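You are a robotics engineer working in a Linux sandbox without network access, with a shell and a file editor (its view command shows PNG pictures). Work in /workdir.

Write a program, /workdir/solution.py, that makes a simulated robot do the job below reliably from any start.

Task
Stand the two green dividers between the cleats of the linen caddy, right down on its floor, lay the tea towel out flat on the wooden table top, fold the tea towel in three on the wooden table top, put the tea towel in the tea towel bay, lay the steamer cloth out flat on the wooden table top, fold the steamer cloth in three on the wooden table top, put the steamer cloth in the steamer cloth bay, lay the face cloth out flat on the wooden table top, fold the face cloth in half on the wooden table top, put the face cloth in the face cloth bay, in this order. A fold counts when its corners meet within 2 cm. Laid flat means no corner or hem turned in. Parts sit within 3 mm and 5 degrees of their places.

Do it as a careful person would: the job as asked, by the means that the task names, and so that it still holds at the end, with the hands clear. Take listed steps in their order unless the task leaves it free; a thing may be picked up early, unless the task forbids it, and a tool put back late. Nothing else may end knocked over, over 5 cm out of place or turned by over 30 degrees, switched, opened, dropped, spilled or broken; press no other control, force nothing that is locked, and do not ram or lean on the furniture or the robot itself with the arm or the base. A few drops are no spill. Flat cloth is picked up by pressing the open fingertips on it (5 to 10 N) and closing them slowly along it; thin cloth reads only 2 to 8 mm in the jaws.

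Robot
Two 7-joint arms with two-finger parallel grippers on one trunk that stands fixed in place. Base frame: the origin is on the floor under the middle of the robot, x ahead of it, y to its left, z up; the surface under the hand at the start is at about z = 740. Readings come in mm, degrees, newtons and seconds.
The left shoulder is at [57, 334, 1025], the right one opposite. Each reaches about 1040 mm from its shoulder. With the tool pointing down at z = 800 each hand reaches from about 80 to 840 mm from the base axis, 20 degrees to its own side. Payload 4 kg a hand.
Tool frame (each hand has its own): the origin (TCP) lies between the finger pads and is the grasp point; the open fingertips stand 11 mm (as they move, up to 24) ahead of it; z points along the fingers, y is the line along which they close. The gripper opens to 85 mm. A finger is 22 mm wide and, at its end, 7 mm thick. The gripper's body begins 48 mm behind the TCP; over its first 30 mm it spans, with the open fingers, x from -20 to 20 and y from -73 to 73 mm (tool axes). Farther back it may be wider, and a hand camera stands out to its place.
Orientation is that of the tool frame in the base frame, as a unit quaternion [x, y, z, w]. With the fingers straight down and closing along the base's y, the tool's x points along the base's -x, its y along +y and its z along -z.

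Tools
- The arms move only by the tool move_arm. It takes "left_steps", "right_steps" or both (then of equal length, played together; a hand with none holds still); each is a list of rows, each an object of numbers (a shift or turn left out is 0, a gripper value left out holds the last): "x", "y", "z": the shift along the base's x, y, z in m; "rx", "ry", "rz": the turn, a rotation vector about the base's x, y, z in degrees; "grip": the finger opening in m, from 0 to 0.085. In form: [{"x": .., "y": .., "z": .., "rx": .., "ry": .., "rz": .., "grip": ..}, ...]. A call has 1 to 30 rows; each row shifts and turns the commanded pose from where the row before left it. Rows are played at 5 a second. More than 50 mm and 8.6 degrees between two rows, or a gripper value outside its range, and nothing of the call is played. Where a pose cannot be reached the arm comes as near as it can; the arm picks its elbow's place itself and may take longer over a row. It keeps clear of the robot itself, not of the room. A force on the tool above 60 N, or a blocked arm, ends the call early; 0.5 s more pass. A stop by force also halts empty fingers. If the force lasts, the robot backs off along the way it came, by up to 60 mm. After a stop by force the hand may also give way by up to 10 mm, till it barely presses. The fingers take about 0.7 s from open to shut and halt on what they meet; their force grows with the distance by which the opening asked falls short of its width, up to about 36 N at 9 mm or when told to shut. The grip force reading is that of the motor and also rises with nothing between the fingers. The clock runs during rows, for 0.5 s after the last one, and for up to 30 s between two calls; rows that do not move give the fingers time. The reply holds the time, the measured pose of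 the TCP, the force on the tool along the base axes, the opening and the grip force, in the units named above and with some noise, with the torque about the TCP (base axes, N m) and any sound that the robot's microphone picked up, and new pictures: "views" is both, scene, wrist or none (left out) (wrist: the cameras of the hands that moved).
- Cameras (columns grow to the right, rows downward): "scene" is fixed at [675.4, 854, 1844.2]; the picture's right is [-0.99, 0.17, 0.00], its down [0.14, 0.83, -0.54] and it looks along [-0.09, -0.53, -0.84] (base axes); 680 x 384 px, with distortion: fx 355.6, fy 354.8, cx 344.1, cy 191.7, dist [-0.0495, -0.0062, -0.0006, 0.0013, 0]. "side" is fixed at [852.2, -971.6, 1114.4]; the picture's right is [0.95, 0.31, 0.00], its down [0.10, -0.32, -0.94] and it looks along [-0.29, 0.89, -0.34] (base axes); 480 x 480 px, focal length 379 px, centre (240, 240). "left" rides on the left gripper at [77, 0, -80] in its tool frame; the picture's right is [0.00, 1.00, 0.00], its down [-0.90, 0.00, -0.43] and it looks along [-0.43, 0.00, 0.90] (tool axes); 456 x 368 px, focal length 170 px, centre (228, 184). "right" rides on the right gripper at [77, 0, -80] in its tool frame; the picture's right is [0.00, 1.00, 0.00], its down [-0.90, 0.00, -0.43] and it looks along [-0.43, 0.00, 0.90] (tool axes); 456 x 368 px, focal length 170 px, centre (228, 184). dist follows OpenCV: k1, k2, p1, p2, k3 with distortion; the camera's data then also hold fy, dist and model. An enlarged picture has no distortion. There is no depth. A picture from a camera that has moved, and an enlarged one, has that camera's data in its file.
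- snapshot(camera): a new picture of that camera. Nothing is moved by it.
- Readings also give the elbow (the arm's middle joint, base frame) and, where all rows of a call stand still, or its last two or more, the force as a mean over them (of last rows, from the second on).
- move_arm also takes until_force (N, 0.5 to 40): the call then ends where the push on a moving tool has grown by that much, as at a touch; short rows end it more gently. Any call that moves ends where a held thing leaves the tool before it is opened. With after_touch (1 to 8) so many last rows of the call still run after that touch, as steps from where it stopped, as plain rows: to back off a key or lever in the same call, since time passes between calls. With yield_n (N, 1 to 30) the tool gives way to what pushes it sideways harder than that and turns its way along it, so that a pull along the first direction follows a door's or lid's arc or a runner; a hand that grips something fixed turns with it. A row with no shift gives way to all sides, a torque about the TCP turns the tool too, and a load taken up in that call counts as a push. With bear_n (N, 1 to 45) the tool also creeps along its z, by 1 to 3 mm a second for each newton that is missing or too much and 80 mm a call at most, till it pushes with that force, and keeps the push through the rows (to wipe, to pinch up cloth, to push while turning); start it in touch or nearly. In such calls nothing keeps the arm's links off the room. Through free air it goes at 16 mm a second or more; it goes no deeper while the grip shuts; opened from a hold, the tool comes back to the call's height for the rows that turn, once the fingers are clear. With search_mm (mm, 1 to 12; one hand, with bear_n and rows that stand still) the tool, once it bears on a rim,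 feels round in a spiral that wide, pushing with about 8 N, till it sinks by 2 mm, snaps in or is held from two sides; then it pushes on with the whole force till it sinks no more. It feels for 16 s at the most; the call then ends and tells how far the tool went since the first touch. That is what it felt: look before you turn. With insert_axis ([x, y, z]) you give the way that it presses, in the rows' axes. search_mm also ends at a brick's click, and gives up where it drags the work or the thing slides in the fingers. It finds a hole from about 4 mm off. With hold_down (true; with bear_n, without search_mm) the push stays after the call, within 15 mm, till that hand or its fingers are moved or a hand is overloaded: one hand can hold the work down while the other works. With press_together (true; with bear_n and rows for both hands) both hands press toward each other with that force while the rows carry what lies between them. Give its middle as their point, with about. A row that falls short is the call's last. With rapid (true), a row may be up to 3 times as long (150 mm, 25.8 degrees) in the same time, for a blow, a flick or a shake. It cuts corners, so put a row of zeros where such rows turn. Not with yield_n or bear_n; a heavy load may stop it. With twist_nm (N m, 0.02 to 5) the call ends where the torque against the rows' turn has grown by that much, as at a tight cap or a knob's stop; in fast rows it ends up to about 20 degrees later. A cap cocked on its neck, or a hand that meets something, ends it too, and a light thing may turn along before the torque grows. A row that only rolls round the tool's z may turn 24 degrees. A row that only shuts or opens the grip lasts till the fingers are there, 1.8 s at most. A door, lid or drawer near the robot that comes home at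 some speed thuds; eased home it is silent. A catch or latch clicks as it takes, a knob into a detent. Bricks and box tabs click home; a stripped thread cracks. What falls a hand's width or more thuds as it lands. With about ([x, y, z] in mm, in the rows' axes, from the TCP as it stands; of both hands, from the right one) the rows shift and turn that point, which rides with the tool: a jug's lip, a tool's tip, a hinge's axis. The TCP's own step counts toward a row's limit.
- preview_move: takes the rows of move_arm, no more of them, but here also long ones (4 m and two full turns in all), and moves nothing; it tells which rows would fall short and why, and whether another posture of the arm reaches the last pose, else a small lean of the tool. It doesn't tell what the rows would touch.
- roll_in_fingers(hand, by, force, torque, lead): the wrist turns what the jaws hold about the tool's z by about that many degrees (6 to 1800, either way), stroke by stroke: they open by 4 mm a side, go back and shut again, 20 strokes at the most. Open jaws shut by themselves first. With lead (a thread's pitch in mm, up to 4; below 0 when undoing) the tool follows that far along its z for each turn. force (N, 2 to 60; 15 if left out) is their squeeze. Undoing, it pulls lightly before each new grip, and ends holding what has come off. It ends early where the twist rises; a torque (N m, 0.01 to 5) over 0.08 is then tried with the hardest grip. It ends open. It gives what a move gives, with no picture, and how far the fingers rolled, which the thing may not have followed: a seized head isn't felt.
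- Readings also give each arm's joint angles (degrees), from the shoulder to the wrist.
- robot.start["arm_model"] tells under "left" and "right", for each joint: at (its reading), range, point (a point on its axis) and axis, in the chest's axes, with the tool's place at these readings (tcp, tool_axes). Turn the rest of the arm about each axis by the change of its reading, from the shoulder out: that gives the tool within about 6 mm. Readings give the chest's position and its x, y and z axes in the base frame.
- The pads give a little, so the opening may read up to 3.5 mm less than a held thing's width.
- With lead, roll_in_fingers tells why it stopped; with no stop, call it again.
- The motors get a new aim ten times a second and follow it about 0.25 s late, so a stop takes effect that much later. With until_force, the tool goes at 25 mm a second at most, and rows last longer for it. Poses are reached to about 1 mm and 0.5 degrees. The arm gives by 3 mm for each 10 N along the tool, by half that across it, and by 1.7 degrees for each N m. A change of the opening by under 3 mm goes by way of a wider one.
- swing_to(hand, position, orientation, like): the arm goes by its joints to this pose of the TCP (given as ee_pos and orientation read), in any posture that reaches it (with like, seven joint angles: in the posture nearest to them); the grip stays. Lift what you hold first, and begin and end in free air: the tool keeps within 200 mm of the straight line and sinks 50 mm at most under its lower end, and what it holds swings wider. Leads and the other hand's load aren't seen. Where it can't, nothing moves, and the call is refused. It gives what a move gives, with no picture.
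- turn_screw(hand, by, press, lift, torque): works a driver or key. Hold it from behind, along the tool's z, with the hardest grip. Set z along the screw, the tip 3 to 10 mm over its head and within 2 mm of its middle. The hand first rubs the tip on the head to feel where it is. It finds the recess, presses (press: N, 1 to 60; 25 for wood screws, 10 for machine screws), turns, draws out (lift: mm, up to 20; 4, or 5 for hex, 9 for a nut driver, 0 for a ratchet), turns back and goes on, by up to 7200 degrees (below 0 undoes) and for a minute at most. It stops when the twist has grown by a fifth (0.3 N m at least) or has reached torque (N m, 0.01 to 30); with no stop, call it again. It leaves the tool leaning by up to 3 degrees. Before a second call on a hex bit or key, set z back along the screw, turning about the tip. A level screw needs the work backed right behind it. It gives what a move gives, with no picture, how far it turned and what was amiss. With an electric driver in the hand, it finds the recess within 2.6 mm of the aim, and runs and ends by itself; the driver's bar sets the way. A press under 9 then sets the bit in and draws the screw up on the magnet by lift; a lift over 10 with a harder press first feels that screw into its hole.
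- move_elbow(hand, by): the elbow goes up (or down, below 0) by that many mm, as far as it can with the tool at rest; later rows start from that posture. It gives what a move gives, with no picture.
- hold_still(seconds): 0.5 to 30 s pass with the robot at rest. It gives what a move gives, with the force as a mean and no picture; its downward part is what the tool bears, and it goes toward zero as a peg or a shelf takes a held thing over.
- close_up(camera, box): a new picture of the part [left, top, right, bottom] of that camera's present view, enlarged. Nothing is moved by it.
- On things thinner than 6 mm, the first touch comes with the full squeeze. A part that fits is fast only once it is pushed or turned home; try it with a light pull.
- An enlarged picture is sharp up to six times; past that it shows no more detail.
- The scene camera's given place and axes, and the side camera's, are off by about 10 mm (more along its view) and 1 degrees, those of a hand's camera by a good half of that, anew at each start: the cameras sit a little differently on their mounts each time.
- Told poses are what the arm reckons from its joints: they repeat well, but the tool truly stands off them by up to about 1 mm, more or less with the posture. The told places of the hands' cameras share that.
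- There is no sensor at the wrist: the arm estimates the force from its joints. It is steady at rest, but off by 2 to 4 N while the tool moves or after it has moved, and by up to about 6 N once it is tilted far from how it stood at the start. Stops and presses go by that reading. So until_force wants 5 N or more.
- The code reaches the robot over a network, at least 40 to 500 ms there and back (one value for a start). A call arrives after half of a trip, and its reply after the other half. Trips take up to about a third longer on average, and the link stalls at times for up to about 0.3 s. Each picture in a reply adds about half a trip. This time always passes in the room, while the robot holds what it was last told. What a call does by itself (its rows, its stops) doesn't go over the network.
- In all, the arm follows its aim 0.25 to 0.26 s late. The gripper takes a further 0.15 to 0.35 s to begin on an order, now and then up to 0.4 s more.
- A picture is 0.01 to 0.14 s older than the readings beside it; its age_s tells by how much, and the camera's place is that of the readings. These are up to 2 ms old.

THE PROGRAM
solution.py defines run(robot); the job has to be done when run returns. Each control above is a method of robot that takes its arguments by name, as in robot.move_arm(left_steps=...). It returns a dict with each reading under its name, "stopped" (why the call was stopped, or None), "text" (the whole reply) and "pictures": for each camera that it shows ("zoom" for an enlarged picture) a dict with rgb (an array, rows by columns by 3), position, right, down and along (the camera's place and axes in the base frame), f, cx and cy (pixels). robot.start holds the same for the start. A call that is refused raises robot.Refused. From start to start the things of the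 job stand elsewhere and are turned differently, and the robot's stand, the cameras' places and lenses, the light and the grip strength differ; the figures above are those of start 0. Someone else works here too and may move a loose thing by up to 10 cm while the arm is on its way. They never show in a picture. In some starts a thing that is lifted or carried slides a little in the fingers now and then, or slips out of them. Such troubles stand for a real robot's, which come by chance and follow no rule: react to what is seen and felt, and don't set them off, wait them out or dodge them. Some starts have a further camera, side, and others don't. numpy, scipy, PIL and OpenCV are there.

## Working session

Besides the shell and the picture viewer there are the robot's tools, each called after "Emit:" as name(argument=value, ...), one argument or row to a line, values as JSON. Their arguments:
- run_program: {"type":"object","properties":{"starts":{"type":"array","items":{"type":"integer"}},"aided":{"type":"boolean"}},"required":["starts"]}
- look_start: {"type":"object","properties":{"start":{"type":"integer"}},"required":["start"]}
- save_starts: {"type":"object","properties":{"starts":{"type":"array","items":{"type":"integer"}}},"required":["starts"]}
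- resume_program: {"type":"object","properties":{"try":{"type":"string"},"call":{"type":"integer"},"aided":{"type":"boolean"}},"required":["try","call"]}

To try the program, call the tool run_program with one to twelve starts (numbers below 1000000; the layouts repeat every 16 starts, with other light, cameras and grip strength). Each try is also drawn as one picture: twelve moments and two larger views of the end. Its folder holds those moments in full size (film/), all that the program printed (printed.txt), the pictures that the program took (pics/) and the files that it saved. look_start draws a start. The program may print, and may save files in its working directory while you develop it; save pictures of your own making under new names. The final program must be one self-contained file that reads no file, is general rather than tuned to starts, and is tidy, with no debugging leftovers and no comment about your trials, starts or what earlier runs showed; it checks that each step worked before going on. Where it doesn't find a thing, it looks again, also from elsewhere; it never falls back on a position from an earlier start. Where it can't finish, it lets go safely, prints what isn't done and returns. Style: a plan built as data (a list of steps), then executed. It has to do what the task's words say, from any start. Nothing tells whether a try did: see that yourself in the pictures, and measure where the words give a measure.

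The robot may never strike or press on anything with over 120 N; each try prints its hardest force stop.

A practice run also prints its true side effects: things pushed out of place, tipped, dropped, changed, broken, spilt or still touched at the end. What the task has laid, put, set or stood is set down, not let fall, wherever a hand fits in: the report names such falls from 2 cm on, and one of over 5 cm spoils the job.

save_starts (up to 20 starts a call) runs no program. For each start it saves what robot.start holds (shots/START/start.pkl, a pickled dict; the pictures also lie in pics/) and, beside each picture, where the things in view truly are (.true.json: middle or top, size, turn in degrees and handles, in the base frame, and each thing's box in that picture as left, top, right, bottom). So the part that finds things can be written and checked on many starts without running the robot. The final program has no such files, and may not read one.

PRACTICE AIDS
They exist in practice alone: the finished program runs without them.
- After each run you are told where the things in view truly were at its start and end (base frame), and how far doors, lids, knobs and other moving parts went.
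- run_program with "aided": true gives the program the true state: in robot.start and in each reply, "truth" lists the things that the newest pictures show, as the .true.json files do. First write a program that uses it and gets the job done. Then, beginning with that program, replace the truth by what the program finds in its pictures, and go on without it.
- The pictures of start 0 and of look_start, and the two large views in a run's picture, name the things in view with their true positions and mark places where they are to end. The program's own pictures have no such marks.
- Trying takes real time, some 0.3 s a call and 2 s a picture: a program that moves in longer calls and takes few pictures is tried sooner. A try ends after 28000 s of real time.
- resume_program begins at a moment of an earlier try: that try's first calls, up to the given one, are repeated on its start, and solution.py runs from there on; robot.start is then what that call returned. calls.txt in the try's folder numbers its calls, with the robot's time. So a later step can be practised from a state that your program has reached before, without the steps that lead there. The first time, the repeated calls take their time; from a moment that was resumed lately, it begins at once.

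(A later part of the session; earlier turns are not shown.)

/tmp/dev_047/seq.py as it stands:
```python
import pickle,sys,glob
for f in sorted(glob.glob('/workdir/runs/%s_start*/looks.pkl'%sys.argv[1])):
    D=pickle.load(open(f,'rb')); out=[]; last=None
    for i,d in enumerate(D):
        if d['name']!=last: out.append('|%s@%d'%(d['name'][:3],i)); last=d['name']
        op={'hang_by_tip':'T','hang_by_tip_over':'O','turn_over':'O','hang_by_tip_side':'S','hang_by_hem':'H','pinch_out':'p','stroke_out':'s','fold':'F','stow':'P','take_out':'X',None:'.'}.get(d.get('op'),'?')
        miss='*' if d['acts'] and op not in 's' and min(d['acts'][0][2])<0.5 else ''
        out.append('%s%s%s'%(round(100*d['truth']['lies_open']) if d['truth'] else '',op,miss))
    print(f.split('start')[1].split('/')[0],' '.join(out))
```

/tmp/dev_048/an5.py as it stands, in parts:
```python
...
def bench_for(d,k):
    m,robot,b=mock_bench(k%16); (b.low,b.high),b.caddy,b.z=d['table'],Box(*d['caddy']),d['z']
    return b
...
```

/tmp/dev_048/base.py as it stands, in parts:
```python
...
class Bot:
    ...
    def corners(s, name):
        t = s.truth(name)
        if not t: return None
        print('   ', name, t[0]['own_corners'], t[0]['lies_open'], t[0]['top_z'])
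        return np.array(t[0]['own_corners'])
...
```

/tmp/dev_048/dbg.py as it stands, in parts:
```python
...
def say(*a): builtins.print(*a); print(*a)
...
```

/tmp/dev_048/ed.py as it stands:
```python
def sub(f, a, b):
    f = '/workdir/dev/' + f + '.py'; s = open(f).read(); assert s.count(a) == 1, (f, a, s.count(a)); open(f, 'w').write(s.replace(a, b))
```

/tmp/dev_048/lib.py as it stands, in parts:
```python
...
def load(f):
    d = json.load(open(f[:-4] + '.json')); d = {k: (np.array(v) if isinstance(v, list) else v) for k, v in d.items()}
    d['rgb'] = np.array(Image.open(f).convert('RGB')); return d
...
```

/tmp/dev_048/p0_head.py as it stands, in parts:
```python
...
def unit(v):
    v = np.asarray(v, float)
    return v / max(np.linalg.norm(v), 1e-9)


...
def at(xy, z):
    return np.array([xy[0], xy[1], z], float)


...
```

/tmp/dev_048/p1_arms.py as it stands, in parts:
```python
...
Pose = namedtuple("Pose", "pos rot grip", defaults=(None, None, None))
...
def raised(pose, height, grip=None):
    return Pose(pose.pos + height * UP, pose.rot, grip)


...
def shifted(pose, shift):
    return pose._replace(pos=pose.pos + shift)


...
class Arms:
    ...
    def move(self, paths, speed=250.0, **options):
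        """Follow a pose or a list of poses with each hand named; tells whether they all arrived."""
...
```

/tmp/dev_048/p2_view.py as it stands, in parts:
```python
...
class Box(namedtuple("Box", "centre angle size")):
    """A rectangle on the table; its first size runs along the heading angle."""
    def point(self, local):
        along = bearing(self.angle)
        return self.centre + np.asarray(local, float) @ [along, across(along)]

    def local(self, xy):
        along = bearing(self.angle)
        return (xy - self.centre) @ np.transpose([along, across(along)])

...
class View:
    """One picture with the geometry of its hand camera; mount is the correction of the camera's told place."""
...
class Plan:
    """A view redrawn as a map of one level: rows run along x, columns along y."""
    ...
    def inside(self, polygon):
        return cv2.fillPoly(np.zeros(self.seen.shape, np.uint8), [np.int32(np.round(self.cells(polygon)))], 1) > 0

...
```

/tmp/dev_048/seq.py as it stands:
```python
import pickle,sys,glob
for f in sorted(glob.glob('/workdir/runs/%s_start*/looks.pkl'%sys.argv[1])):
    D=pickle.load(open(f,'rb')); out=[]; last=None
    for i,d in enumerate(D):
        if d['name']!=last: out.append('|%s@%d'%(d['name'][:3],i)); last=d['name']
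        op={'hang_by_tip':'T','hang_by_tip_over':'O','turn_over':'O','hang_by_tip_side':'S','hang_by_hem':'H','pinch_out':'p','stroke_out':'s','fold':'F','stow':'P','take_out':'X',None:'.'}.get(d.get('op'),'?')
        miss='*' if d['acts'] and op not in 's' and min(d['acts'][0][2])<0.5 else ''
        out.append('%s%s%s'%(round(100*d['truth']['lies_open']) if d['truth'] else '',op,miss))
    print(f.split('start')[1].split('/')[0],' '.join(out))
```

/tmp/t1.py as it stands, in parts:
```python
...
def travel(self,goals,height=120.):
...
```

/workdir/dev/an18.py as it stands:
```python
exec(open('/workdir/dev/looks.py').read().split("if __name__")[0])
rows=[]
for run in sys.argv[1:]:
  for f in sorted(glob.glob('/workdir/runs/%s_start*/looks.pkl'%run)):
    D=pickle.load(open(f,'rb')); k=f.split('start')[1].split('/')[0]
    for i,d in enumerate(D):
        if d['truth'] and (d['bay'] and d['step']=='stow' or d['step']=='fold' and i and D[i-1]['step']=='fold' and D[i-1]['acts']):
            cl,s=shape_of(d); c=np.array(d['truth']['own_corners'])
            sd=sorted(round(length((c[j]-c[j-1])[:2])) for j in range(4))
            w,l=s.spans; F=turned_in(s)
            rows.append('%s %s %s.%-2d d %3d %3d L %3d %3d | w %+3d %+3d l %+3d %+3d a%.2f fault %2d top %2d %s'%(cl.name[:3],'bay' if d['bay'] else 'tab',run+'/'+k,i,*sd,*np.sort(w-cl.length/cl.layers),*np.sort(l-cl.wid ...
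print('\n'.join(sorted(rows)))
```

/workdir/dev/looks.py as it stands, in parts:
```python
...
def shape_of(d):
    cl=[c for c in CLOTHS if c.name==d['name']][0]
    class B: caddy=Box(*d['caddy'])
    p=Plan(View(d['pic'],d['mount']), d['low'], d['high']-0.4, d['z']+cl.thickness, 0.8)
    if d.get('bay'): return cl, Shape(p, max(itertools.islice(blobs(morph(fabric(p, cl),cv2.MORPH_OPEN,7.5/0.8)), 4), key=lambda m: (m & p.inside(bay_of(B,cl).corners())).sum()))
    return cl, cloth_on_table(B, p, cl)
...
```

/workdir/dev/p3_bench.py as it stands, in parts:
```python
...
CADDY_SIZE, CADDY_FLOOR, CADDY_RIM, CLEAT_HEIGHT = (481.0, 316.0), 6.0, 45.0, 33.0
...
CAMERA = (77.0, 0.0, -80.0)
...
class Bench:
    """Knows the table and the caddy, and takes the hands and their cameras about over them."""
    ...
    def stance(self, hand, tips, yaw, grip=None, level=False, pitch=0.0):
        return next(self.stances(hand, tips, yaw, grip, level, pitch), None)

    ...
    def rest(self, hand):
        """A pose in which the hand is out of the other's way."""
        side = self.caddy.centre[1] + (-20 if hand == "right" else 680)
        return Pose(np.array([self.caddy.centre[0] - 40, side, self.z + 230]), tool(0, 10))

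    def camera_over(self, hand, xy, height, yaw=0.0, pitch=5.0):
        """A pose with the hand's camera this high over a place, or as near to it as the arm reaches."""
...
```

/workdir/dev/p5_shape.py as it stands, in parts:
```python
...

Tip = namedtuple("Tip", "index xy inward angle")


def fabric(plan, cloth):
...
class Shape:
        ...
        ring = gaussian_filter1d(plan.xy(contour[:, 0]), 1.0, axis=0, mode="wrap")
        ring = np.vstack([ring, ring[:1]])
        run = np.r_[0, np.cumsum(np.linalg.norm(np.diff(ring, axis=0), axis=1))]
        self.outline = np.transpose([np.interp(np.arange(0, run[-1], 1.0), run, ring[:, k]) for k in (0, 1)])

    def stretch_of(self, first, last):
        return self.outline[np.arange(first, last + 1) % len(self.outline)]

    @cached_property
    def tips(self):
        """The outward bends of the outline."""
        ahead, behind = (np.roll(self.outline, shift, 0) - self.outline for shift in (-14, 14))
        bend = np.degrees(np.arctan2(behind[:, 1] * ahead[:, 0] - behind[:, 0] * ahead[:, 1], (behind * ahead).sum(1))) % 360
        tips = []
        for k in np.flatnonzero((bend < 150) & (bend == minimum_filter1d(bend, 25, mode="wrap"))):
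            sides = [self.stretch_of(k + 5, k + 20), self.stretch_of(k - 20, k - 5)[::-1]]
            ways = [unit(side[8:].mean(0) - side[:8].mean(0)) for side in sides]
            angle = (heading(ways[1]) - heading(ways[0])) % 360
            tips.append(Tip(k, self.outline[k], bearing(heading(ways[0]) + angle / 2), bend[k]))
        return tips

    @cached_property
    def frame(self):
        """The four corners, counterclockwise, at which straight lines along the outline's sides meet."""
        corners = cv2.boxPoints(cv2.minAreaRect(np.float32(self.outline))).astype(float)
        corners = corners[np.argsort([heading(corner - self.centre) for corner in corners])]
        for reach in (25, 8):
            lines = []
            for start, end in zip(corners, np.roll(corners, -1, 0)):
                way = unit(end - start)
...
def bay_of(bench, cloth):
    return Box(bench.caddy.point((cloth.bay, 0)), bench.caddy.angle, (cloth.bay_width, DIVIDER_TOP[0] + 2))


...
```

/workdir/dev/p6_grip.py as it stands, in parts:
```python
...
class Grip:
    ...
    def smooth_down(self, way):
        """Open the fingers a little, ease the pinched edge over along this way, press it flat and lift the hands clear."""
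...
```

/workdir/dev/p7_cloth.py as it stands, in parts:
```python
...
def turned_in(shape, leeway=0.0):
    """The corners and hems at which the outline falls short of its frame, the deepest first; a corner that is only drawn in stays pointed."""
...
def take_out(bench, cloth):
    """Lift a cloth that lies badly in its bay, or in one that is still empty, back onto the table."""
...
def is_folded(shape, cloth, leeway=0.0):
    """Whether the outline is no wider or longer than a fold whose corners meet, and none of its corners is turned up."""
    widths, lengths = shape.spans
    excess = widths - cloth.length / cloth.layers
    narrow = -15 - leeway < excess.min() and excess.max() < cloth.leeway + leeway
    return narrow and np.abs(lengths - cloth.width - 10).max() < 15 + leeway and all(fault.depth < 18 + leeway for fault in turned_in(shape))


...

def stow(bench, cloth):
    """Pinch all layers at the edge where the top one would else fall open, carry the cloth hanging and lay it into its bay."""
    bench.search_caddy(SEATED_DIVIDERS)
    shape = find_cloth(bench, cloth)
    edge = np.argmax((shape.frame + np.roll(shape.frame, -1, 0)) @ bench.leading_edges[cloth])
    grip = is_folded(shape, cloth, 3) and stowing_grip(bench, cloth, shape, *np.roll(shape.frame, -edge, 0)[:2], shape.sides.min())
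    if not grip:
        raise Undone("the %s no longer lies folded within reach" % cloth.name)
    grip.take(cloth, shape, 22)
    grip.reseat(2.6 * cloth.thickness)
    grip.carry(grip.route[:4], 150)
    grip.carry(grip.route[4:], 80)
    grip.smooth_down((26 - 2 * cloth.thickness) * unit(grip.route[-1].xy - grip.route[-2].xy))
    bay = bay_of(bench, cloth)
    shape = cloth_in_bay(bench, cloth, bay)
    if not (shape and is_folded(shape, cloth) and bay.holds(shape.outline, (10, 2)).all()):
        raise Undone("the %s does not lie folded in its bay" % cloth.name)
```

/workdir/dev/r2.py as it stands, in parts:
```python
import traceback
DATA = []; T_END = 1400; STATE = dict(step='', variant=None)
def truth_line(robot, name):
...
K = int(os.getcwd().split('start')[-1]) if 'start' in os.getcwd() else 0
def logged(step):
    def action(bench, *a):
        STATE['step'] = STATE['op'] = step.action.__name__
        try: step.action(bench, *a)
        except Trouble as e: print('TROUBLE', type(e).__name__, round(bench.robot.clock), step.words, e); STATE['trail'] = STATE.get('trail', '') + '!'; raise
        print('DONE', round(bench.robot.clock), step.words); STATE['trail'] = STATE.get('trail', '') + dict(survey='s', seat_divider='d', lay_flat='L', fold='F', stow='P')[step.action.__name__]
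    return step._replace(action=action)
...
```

```bash
cd /workdir; S=160 H=210 python3 dev/looks.py 12 048/119:19-39 048/119:44-57 048/121:32-42 048/121:47-52 048/123:30-40 048/122:14-24 048/125:36-50; python3 dev/seq.py 048 | cut -c1-260
```

```text
116 |fac@0 38T 50T |tea@2 25H 50H 90s 91H 98. 98F 34. 34P 33. |ste@11 28T 61H 83H* 85H 97. 97F 34. 34P 38. |fac@20 58T 66H 60H 100H 100. 100F 52. 52P 53.
117 |fac@0 39T |tea@1 26H 42H 77H 89H 93H* 93s 95. 95. 95H 98. 98F 34. 34P 35. |ste@15 29T 66H 91H 97. 97F 34. 34P 34. |fac@23 40T 52H 84H 100. 100F 52. 52P 53.
118 |fac@0 38T |tea@1 23H 24H 59H 65H 95H 96. 96F 32. 32P 36. |ste@11 38T 67H 80H* 82H 96. 96F 35. 35P 40. |fac@20 48T 54H 59H 91H 99. 99F 52. 52P 54.
119 |fac@0 38T |tea@1 26H 50H* 52H* 52H 98s 97. 97F 33. 33P 33. |ste@11 26T 70H* 72H 96. 96F 35. 35P 42. 42X 26. 26H 41H 41H 47H 49H 81H 92s 92s 92s 92H 93s 91s 90s 90O 76H 92s 92H* 94H 96. 96F 33. 33P 37. 37X 26H 54H 53H 90s 90s 90O 74H* 74H 78H 76H 93s 94s 9
120 |fac@0 36T |tea@1 25H 33H 41H 60H 96. |ste@6 35T |tea@7 96H 95s 95O 85H* 86H 98. 98F 34. 34P 33. |ste@17 40H 35H 48H 90s 90s 91s 91O 75H 92s 93s 91s 92p 92s 91. 91. 91H 82H 91s 92s 92O 75H 78s 87s 86H 93. 93F 36. 36P 37. 37X 23. 23H 44H 44H* 43T
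121 |fac@0 38T 42T |tea@2 25H 54H 77H 86H* 86H 94s 94s 92H* 93H 98s 97s 96s 96s 97. 97. 97s 97. 97F 34. 34P 33. |ste@23 32T 61H 84H* 83H 98. 98F 34. 34P 45. 45X 23. 23H 27. 27H 30H 69H* 69H 72H 95s 95. 95F 34. 34P 39. 39X 25T 42H 64H 65H 94. 94F 34. 34P 33. 33
122 |fac@0 38T |tea@1 27H 58H 54H 94s 92s 93s 92O 89H 98. 98F 34. 34P 39. 39X 22H 67H 94s 94s 94s 95O 87H 87H 88H 97. 97F 35. 35P 44.
123 |fac@0 36T |tea@1 24H 26H 38H 65H 88H 71H 92s 93s 92s 93s 92H 93s 94s 93s 93O 88H 97s 98. 98F 34. 34P 32. |ste@23 25T 56H 95. 95F 41. 41P 44. 44X 21T 38H 39H 86H* 86H 93. 93. 93H 87H 97. 97F 34. 34P 37. |fac@45 37T 41H 38H 54H*
124 |fac@0 37T |tea@1 29T 46H 42H 59H 97. 97F 34. 34P 33. |ste@10 36T 74H* 75H 76H 95s 96. 96F 35. 35P 36. |fac@20 41T 56H 73H 100. 100F 52. 52P 50.
125 |fac@0 37T |tea@1 23H 36H 50H 96. 96F 33. 33P 34. |ste@9 30T 43H 48H 43H 42H 52H 52H 51H 51H 91s 91H 95s 95s 95s 95O 77s 18. 32H 58H 87H 88H 92H 94. 94F 34. 34P 41. 41X 30H 30H 45H 42H 74H 75H 71H 79H 78H 95s 96s 96s 96s 96O 83s 79s 84s 84H
126 |fac@0 38T |tea@1 24H 43H 95. 95F 34. 34P 37. |ste@8 33T 43H 61H 61H 95s 95. 95F 35. 35P 35. |fac@18 37T 56H 83H 100. 100F 53. 53P 53.
127 |fac@0 35T |tea@1 27H 82H 96s 96. 96F 33. 33P 40.
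```

View /tmp/m.png

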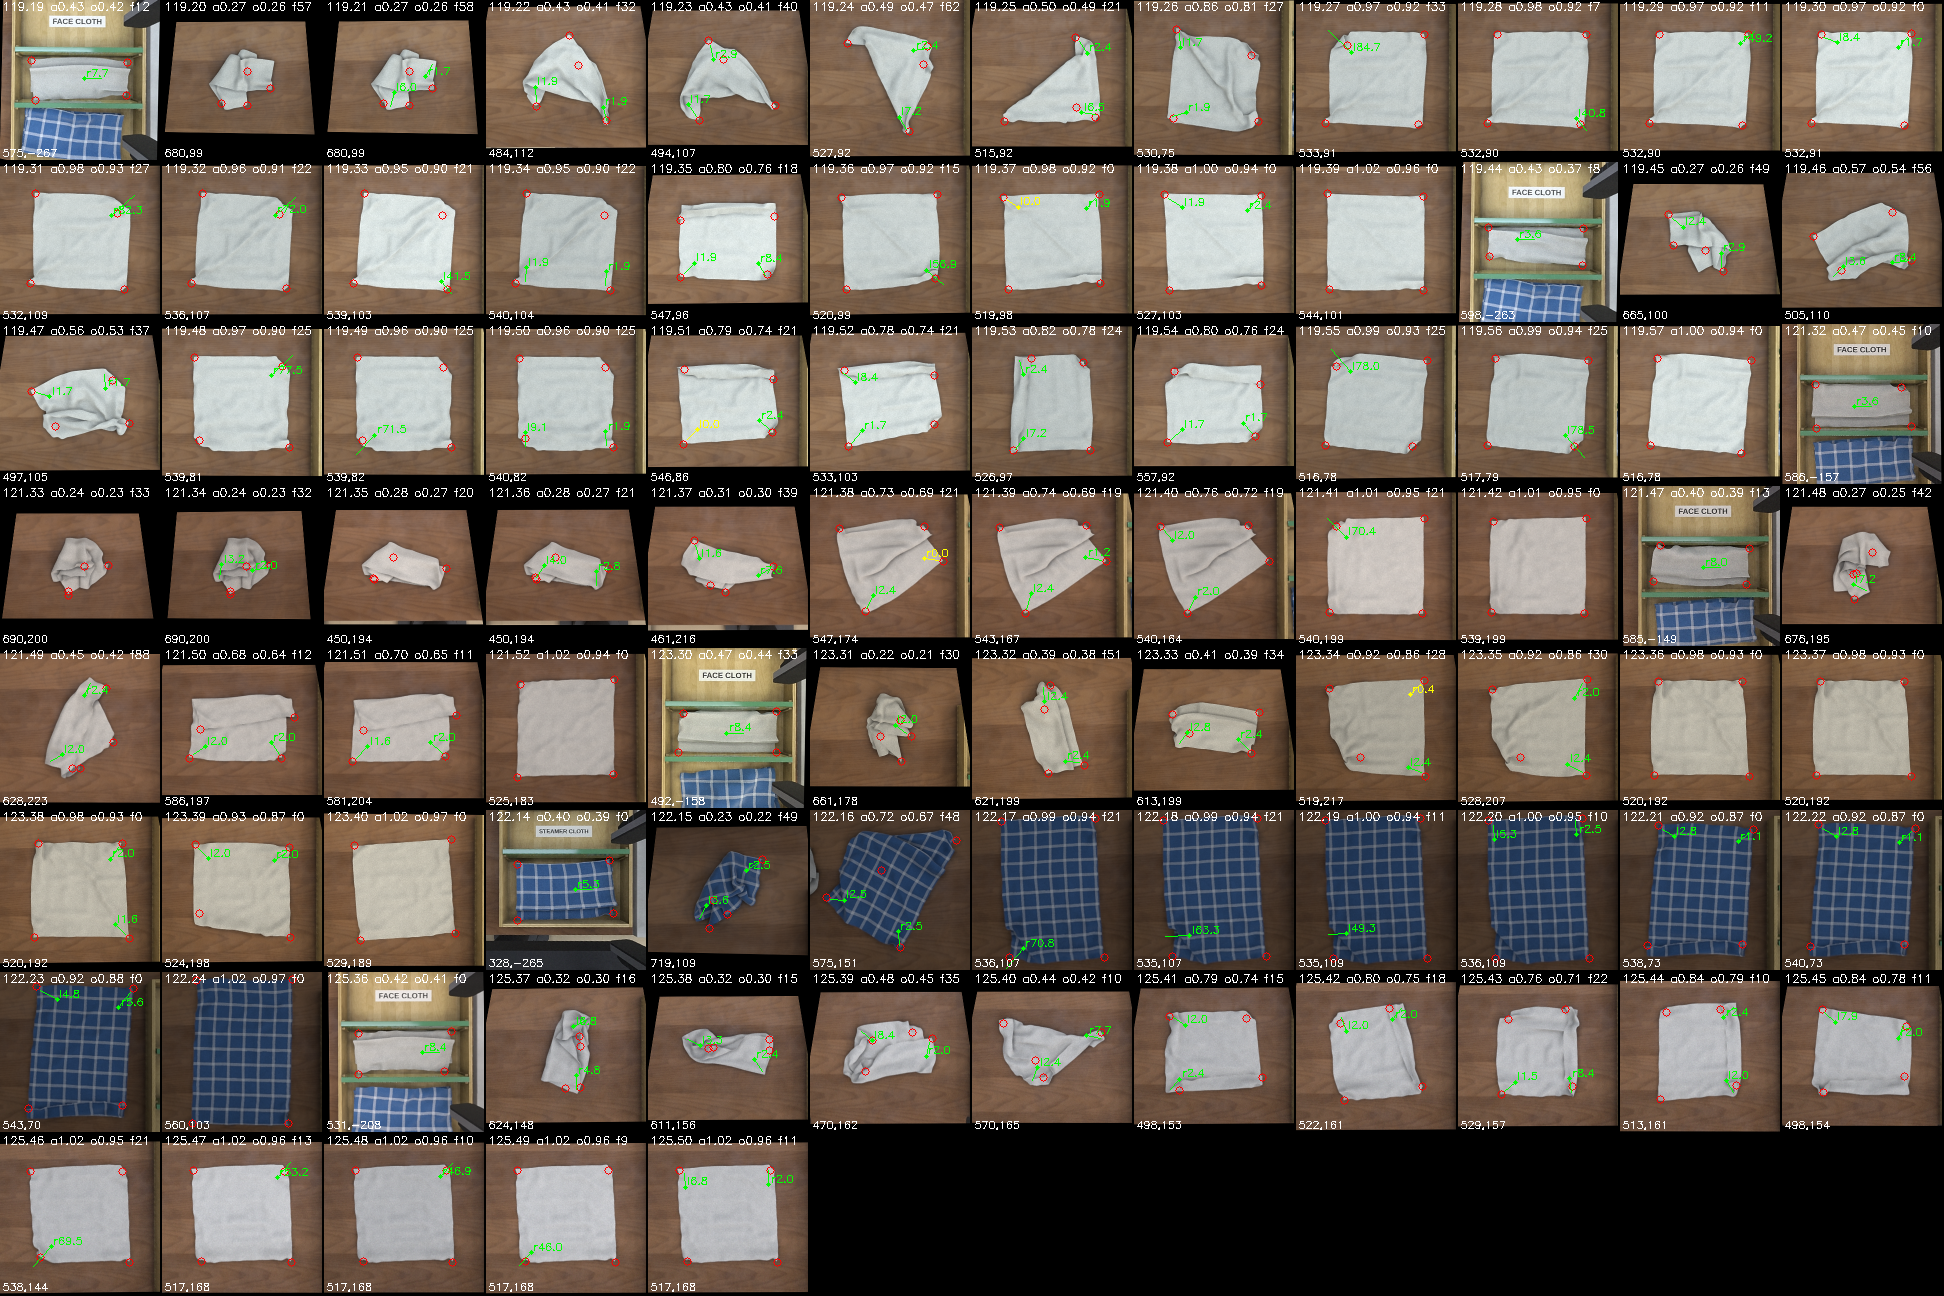

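```bash
cd /workdir; python3 - <<'EOF'
exec(open('/workdir/dev/ed.py').read())
sub('p5_shape','''    @cached_property
    def spans(self):
        """The width of an oblong outline at each of its ends, and its length along each of its long edges."""
        _, size, angle = cv2.minAreaRect(np.float32(self.outline))
        along, aside = Box(self.centre, angle + 90 * (size[0] < size[1]), size).local(self.outline).T
        widths = [np.ptp(aside[np.abs(along - end) < 15]) for end in (along.min() + 22, along.max() - 22)]
        return np.array(widths), np.array([np.ptp(along[side * aside > 0]) for side in (-1, 1)])
''','''    @cached_property
    def oblong(self):
        """The least rectangle around the outline, its long side first."""
        centre, size, angle = cv2.minAreaRect(np.float32(self.outline))
        return Box(np.array(centre), angle + 90 * (size[0] < size[1]), (max(size), min(size)))

    @cached_property
    def ends(self):
        """The width and the middle of an oblong outline near each of its ends, the narrower first."""
        along, aside = self.oblong.local(self.outline).T
        edges = {place: aside[np.abs(along - place) < 15] for place in (along.min() + 22, along.max() - 22)}
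        ends = [End(np.ptp(edge), self.oblong.point((place, edge.min() + np.ptp(edge) / 2))) for place, edge in edges.items()]
        return sorted(ends, key=lambda end: end.width)
''')
sub('p5_shape','''Tip = namedtuple("Tip", "index xy inward angle")
''','''Tip = namedtuple("Tip", "index xy inward angle")
End = namedtuple("End", "width middle")
''')
sub('p7_cloth','''    widths, lengths = shape.spans
    excess = widths - cloth.length / cloth.layers
    narrow = -15 - leeway < excess.min() and excess.max() < cloth.leeway + leeway
    return narrow and np.abs(lengths - cloth.width - 10).max() < 15 + leeway and all(fault.depth < 18 + leeway for fault in turned_in(shape))
''','''    narrow = all(-15 - leeway < end.width - cloth.length / cloth.layers < cloth.leeway + leeway for end in shape.ends)
    square = abs(shape.oblong.size[0] - cloth.width - 11) < 15 + leeway
    return narrow and square and all(fault.depth < 18 + leeway for fault in turned_in(shape))
''')
sub('p7_cloth','''def stow(bench, cloth):''','''def square_up(bench, cloth, shape, way):
    """Where the top layer of a fold in three has slid out along this way in its bay, press on it and draw it back; False if it has not."""
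    narrow, wide = shape.ends
    excess = wide.width - cloth.length / 3
    spot = wide.middle + 33 * unit(narrow.middle - wide.middle) + (excess + 22 - wide.width / 2) * way
    touch = bench.stance("right", at(spot, bench.z + CADDY_FLOOR + 3 * cloth.thickness), bench.caddy.angle, 60.0, level=True)
    if excess < 9 or touch is None:
        return False
    bench.travel({"right": raised(touch, 60, 60.0)})
    bench.arms.move({"right": raised(touch, 2)}, 120)
    bench.arms.move({"right": [Pose()] * 8}, bear_n=5)
    bench.arms.move({"right": shifted(bench.arms.aim["right"], at(-(excess + 3) * way, 0))}, 25, bear_n=5)
    bench.arms.move({"right": raised(bench.arms.aim["right"], 70)})
    return True


def stow(bench, cloth):''')
sub('p7_cloth','''    grip.smooth_down((26 - 2 * cloth.thickness) * unit(grip.route[-1].xy - grip.route[-2].xy))
    bay = bay_of(bench, cloth)
    shape = cloth_in_bay(bench, cloth, bay)
''','''    bay, way = bay_of(bench, cloth), unit(grip.route[-1].xy - grip.route[-2].xy)
    grip.smooth_down((26 - 2 * cloth.thickness) * way)
    shape = cloth_in_bay(bench, cloth, bay)
    for _ in range(3):
        if cloth.layers == 3 and shape and is_folded(shape, cloth, 22) and square_up(bench, cloth, shape, way):
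            shape = cloth_in_bay(bench, cloth, bay)
''')
s=open('dev/an18.py').read().replace("w,l=s.spans","w=np.array([e.width for e in s.ends]); l=np.array([s.oblong.size[0]]*2)"); open('dev/an18.py','w').write(s)
s=open('dev/r2.py').read()
s=s.replace("T_END = 1400","T_END = 1050")
s=s.replace("def logged(step):","""_sg = stowing_grip
def stowing_grip(bench, cloth, *a):
    g = _sg(bench, cloth, *a)
    return g
_Bite = Bite
def Bite(opening, tilt, swivel, crosswise=False, force=9.0):
    if opening == 46.0 and tilt == 4 and force == 7.0:
        if (K + sum(d['bay'] and d['step'] == 'stow' and not DATA[i - 1]['bay'] for i, d in enumerate(DATA))) % 2: tilt, force = 2.0, 8.0
    return _Bite(opening, tilt, swivel, crosswise, force)
def logged(step):""").replace("""_sg = stowing_grip
def stowing_grip(bench, cloth, *a):
    g = _sg(bench, cloth, *a)
    return g
""","")
open('dev/r2.py','w').write(s)
EOF
python3 dev/an18.py 048 | awk '{print $1,$2,$3,$5,$6,$12,$13,$15,$NF}' | grep -v "tab.*ok" | column -c 200
cat > /tmp/smoke4.py <<'EOF'
exec(open('/workdir/dev/an5.py').read().split("if __name__=='__main__':\n  for f")[0])
has_moved=lambda *a: False
firm_hold=lambda c: 0
Bench.search_caddy=lambda s,m: None
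_cib=cloth_in_bay
for f in sorted(glob.glob('/workdir/runs/048_start*/looks.pkl')):
    D=pickle.load(open(f,'rb')); k=int(f.split('start')[1].split('/')[0]); n=0
    for i,d in enumerate(D[:-1]):
        if d['step']=='stow' and d['acts'] and not d['bay'] and D[i+1]['bay']:
            cl,s=shape_of(d); b=bench_for(d,k); b.history={cl:[]}; m=b.robot._r; m.mingap=m.minslack=1e9
            after=shape_of(D[i+1])[1]; seen=[]
            def cloth_in_bay(bench,cloth,bay):
                p=bench.camera_over("right", bay.point((0, 30)), 360, bay.angle + 90, 2); bench.travel({"left": bench.rest("left"), "right": p})
                R=p.rot; v=View(dict(rgb=np.zeros((368,456,3),np.uint8),position=p.pos+R.apply(CAMERA),right=R.apply([0,1,0]),down=R.apply([-.9,0,-.43]),along=R.apply([-.43,0,.9]),f=182,cx=228,cy=184),np.zeros(6))
                pl=Plan(v,bay.corners().min(0),bay.corners().max(0),752,2.); seen.append(round(pl.seen[pl.inside(bay.corners(-3))].mean(),3))
                return after
            find_cloth=lambda *a: s; b.leading_edges[cl]=-d['acts'][0][0][0][2]
            try: stow(b,cl); r='ok'
            except Trouble as e: r=str(e)[-20:]
            t=m.st['clock']
            try: take_out(b,cl); r2='out'
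            except Trouble as e: r2=e
            say(k,i,cl.name[:3],r,r2,round(m.mingap),round(m.minslack),round(t),round(m.st['clock']),seen[0],len(seen))
EOF
cd /tmp && python3 /tmp/smoke4.py && python3 /tmp/t1.py | tail -8
```

```text
116 9 tea ok out 15 -3 33 58 1.0 2
116 18 ste ie folded in its bay out 25 0 72 96 1.0 5
116 27 fac ie folded in its bay out 15 -1 34 57 1.0 2
117 13 tea ok out 20 1 72 97 1.0 5
117 21 ste ok out 22 -6 32 56 1.0 2
117 29 fac ok out 14 -1 32 55 1.0 2
118 9 tea ok out 11 -1 72 97 1.0 5
118 18 ste ie folded in its bay out 27 2 72 96 1.0 5
118 27 fac ok out 13 -6 34 58 1.0 2
119 9 tea ok out 23 -3 34 58 1.0 2
119 17 ste ie folded in its bay out 23 -1 74 98 1.0 5
119 42 ste ie folded in its bay out 17 -6 73 97 1.0 5
119 60 ste ie folded in its bay out 21 -4 32 56 1.0 2
120 15 tea ok out 27 1 34 58 1.0 2
120 44 ste ie folded in its bay out 23 1 73 97 1.0 5
121 21 tea ok out 25 6 31 55 1.0 2
121 30 ste ie folded in its bay out 27 1 30 54 1.0 2
121 45 ste ok out 22 2 70 94 1.0 5
121 55 ste ok out 21 2 30 54 1.0 2
122 12 tea ie folded in its bay out 25 -1 74 99 1.0 5
122 27 tea ie folded in its bay out 18 -7 34 59 1.0 2
123 21 tea ie folded in its bay out 10 2 34 58 1.0 2
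123 28 ste  folded within reach out 166 3 0 26 1.0 1
123 43 ste ok out 20 0 71 95 1.0 5
124 8 tea ie folded in its bay out 25 2 72 96 1.0 5
124 18 ste ok out 20 0 69 93 1.0 5
124 26 fac ok out 14 -2 33 56 1.0 2
125 7 tea ok out 24 1 73 97 1.0 5
125 34 ste ie folded in its bay out 22 -6 73 97 1.0 5
126 6 tea ie folded in its bay out 33 -3 73 98 1.0 5
126 16 ste ok out 18 0 32 56 1.0 2
126 24 fac ie folded in its bay out 19 1 34 58 1.0 2
127 7 tea ie folded in its bay out 25 2 33 58 1.0 2
True None [[508. -43.]
 [756. -38.]
 [750. 348.]
 [497. 337.]]
travel {'left': ([727.0, 322.0, 823.0], -42), 'right': ([524.0, 308.0, 825.0], 54)} gap 5
   [['left', 'right']] [-8.]
   [['left'], ['right']] [487. -17.]
   [['right'], ['left']] [ 3. -9.]bash: column: command not found
```

```bash
cd /workdir; python3 dev/an18.py 048 | awk '{printf "%s %s %s/%s w%s/%s l%s %s | ", $1,$2,$5,$6,$12,$13,$15,$NF; if (NR%4==0) print ""}'; echo; ./mk.sh r2; tail -22 dev/r2.py
```

```text
fac bay 1/4 w-19/+4 l+10 NO | fac bay 7/12 w+3/+3 l+16 ok | fac bay 16/36 w-3/+4 l+16 ok | fac bay 5/7 w-2/+2 l+12 ok | 
fac bay 8/14 w-31/+3 l+17 NO | fac tab 4/10 w+10/+11 l+16 ok | fac tab 5/9 w+9/+9 l+12 ok | fac tab 10/19 w+7/+10 l+19 ok | 
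fac tab 7/12 w+5/+8 l+16 ok | fac tab 11/12 w+9/+10 l+15 ok | ste bay 79/103 w+3/+16 l+7 NO | ste bay 78/81 w+0/+1 l+10 ok | 
ste bay 98/103 w+18/+21 l+13 NO | ste bay 89/107 w+9/+31 l+12 NO | ste bay 78/98 w+15/+25 l+15 NO | ste bay 79/99 w-2/+43 l+8 NO | 
ste bay 83/107 w+1/+22 l+2 NO | ste bay 105/115 w+19/+38 l+12 NO | ste bay 93/96 w+14/+15 l+7 ok | ste bay 59/69 w+3/+4 l+10 ok | 
ste bay 103/107 w+20/+22 l+14 NO | ste bay 81/91 w+0/+11 l+13 ok | ste bay 82/94 w+3/+10 l+11 ok | ste bay 106/109 w+23/+24 l+14 NO | 
ste bay 80/83 w+4/+4 l+7 ok | ste tab 61/81 w-4/+8 l+13 ok | ste tab 74/82 w-2/+7 l+14 ok | ste tab 86/86 w+7/+7 l+13 ok | 
ste tab 86/88 w+5/+6 l+15 ok | ste tab 81/85 w+0/+4 l+13 ok | ste tab 67/74 w+0/+0 l+10 ok | ste tab 77/89 w+4/+11 l+12 ok | 
ste tab 84/95 w+4/+11 l+16 ok | ste tab 79/82 w+1/+4 l+12 ok | ste tab 65/71 w+5/+8 l+7 ok | ste tab 101/104 w+18/+19 l+11 NO | 
ste tab 80/80 w+4/+6 l+13 ok | ste tab 79/95 w+7/+12 l+8 ok | ste tab 86/86 w+6/+8 l+13 ok | ste tab 80/85 w+5/+6 l+10 ok | 
tea bay 117/121 w-1/+4 l+10 ok | tea bay 124/135 w+4/+11 l+11 ok | tea bay 129/135 w+10/+11 l+14 ok | tea bay 117/121 w-3/+0 l+13 ok | 
tea bay 122/133 w-1/+4 l+16 ok | tea bay 115/122 w-2/+0 l+8 ok | tea bay 140/147 w+22/+24 l+12 NO | tea bay 128/187 w-50/-17 l+70 NO | 
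tea bay 109/130 w+0/+0 l+9 NO | tea bay 115/140 w-2/+18 l+11 NO | tea bay 122/138 w-3/+15 l+14 ok | tea bay 131/147 w+9/+20 l+14 NO | 
tea bay 141/168 w+5/+37 l+23 NO | tea tab 109/115 w-2/+3 l+12 ok | tea tab 111/118 w+4/+4 l+12 ok | tea tab 112/115 w-2/-1 l+10 ok | 
tea tab 114/125 w+1/+3 l+11 ok | tea tab 113/123 w+0/+8 l+15 ok | tea tab 113/118 w-11/+0 l+14 ok | tea tab 121/135 w-3/+11 l+15 ok | 
tea tab 122/136 w+3/+15 l+13 ok | tea tab 113/139 w+1/+12 l+13 ok | tea tab 114/116 w+0/+4 l+12 ok | tea tab 117/123 w-1/+0 l+13 ok | 
tea tab 125/128 w+4/+6 l+23 ok | tea tab 119/120 w-2/+0 l+12 ok | 
1866 solution.py
Grip.stretch = stretch
K = int(os.getcwd().split('start')[-1]) if 'start' in os.getcwd() else 0
_Bite = Bite
def Bite(opening, tilt, swivel, crosswise=False, force=9.0):
    if opening == 46.0 and tilt == 4 and force == 7.0:
        if (K + sum(d['bay'] and d['step'] == 'stow' and not DATA[i - 1]['bay'] for i, d in enumerate(DATA))) % 2: tilt, force = 2.0, 8.0
    return _Bite(opening, tilt, swivel, crosswise, force)
def logged(step):
    def action(bench, *a):
        STATE['step'] = STATE['op'] = step.action.__name__
        try: step.action(bench, *a)
        except Trouble as e: print('TROUBLE', type(e).__name__, round(bench.robot.clock), step.words, e); STATE['trail'] = STATE.get('trail', '') + '!'; raise
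        print('DONE', round(bench.robot.clock), step.words); STATE['trail'] = STATE.get('trail', '') + dict(survey='s', seat_divider='d', lay_flat='L', fold='F', stow='P')[step.action.__name__]
    return step._replace(action=action)
PLAN = [logged(s) for s in PLAN]
_run = run
def run(robot):
    try: _run(Spy(robot))
    except Enough: pass
    except Exception as e:
        print(traceback.format_exc()); say('FAIL', repr(e)[:200])
    say(STATE.get('trail'))
```

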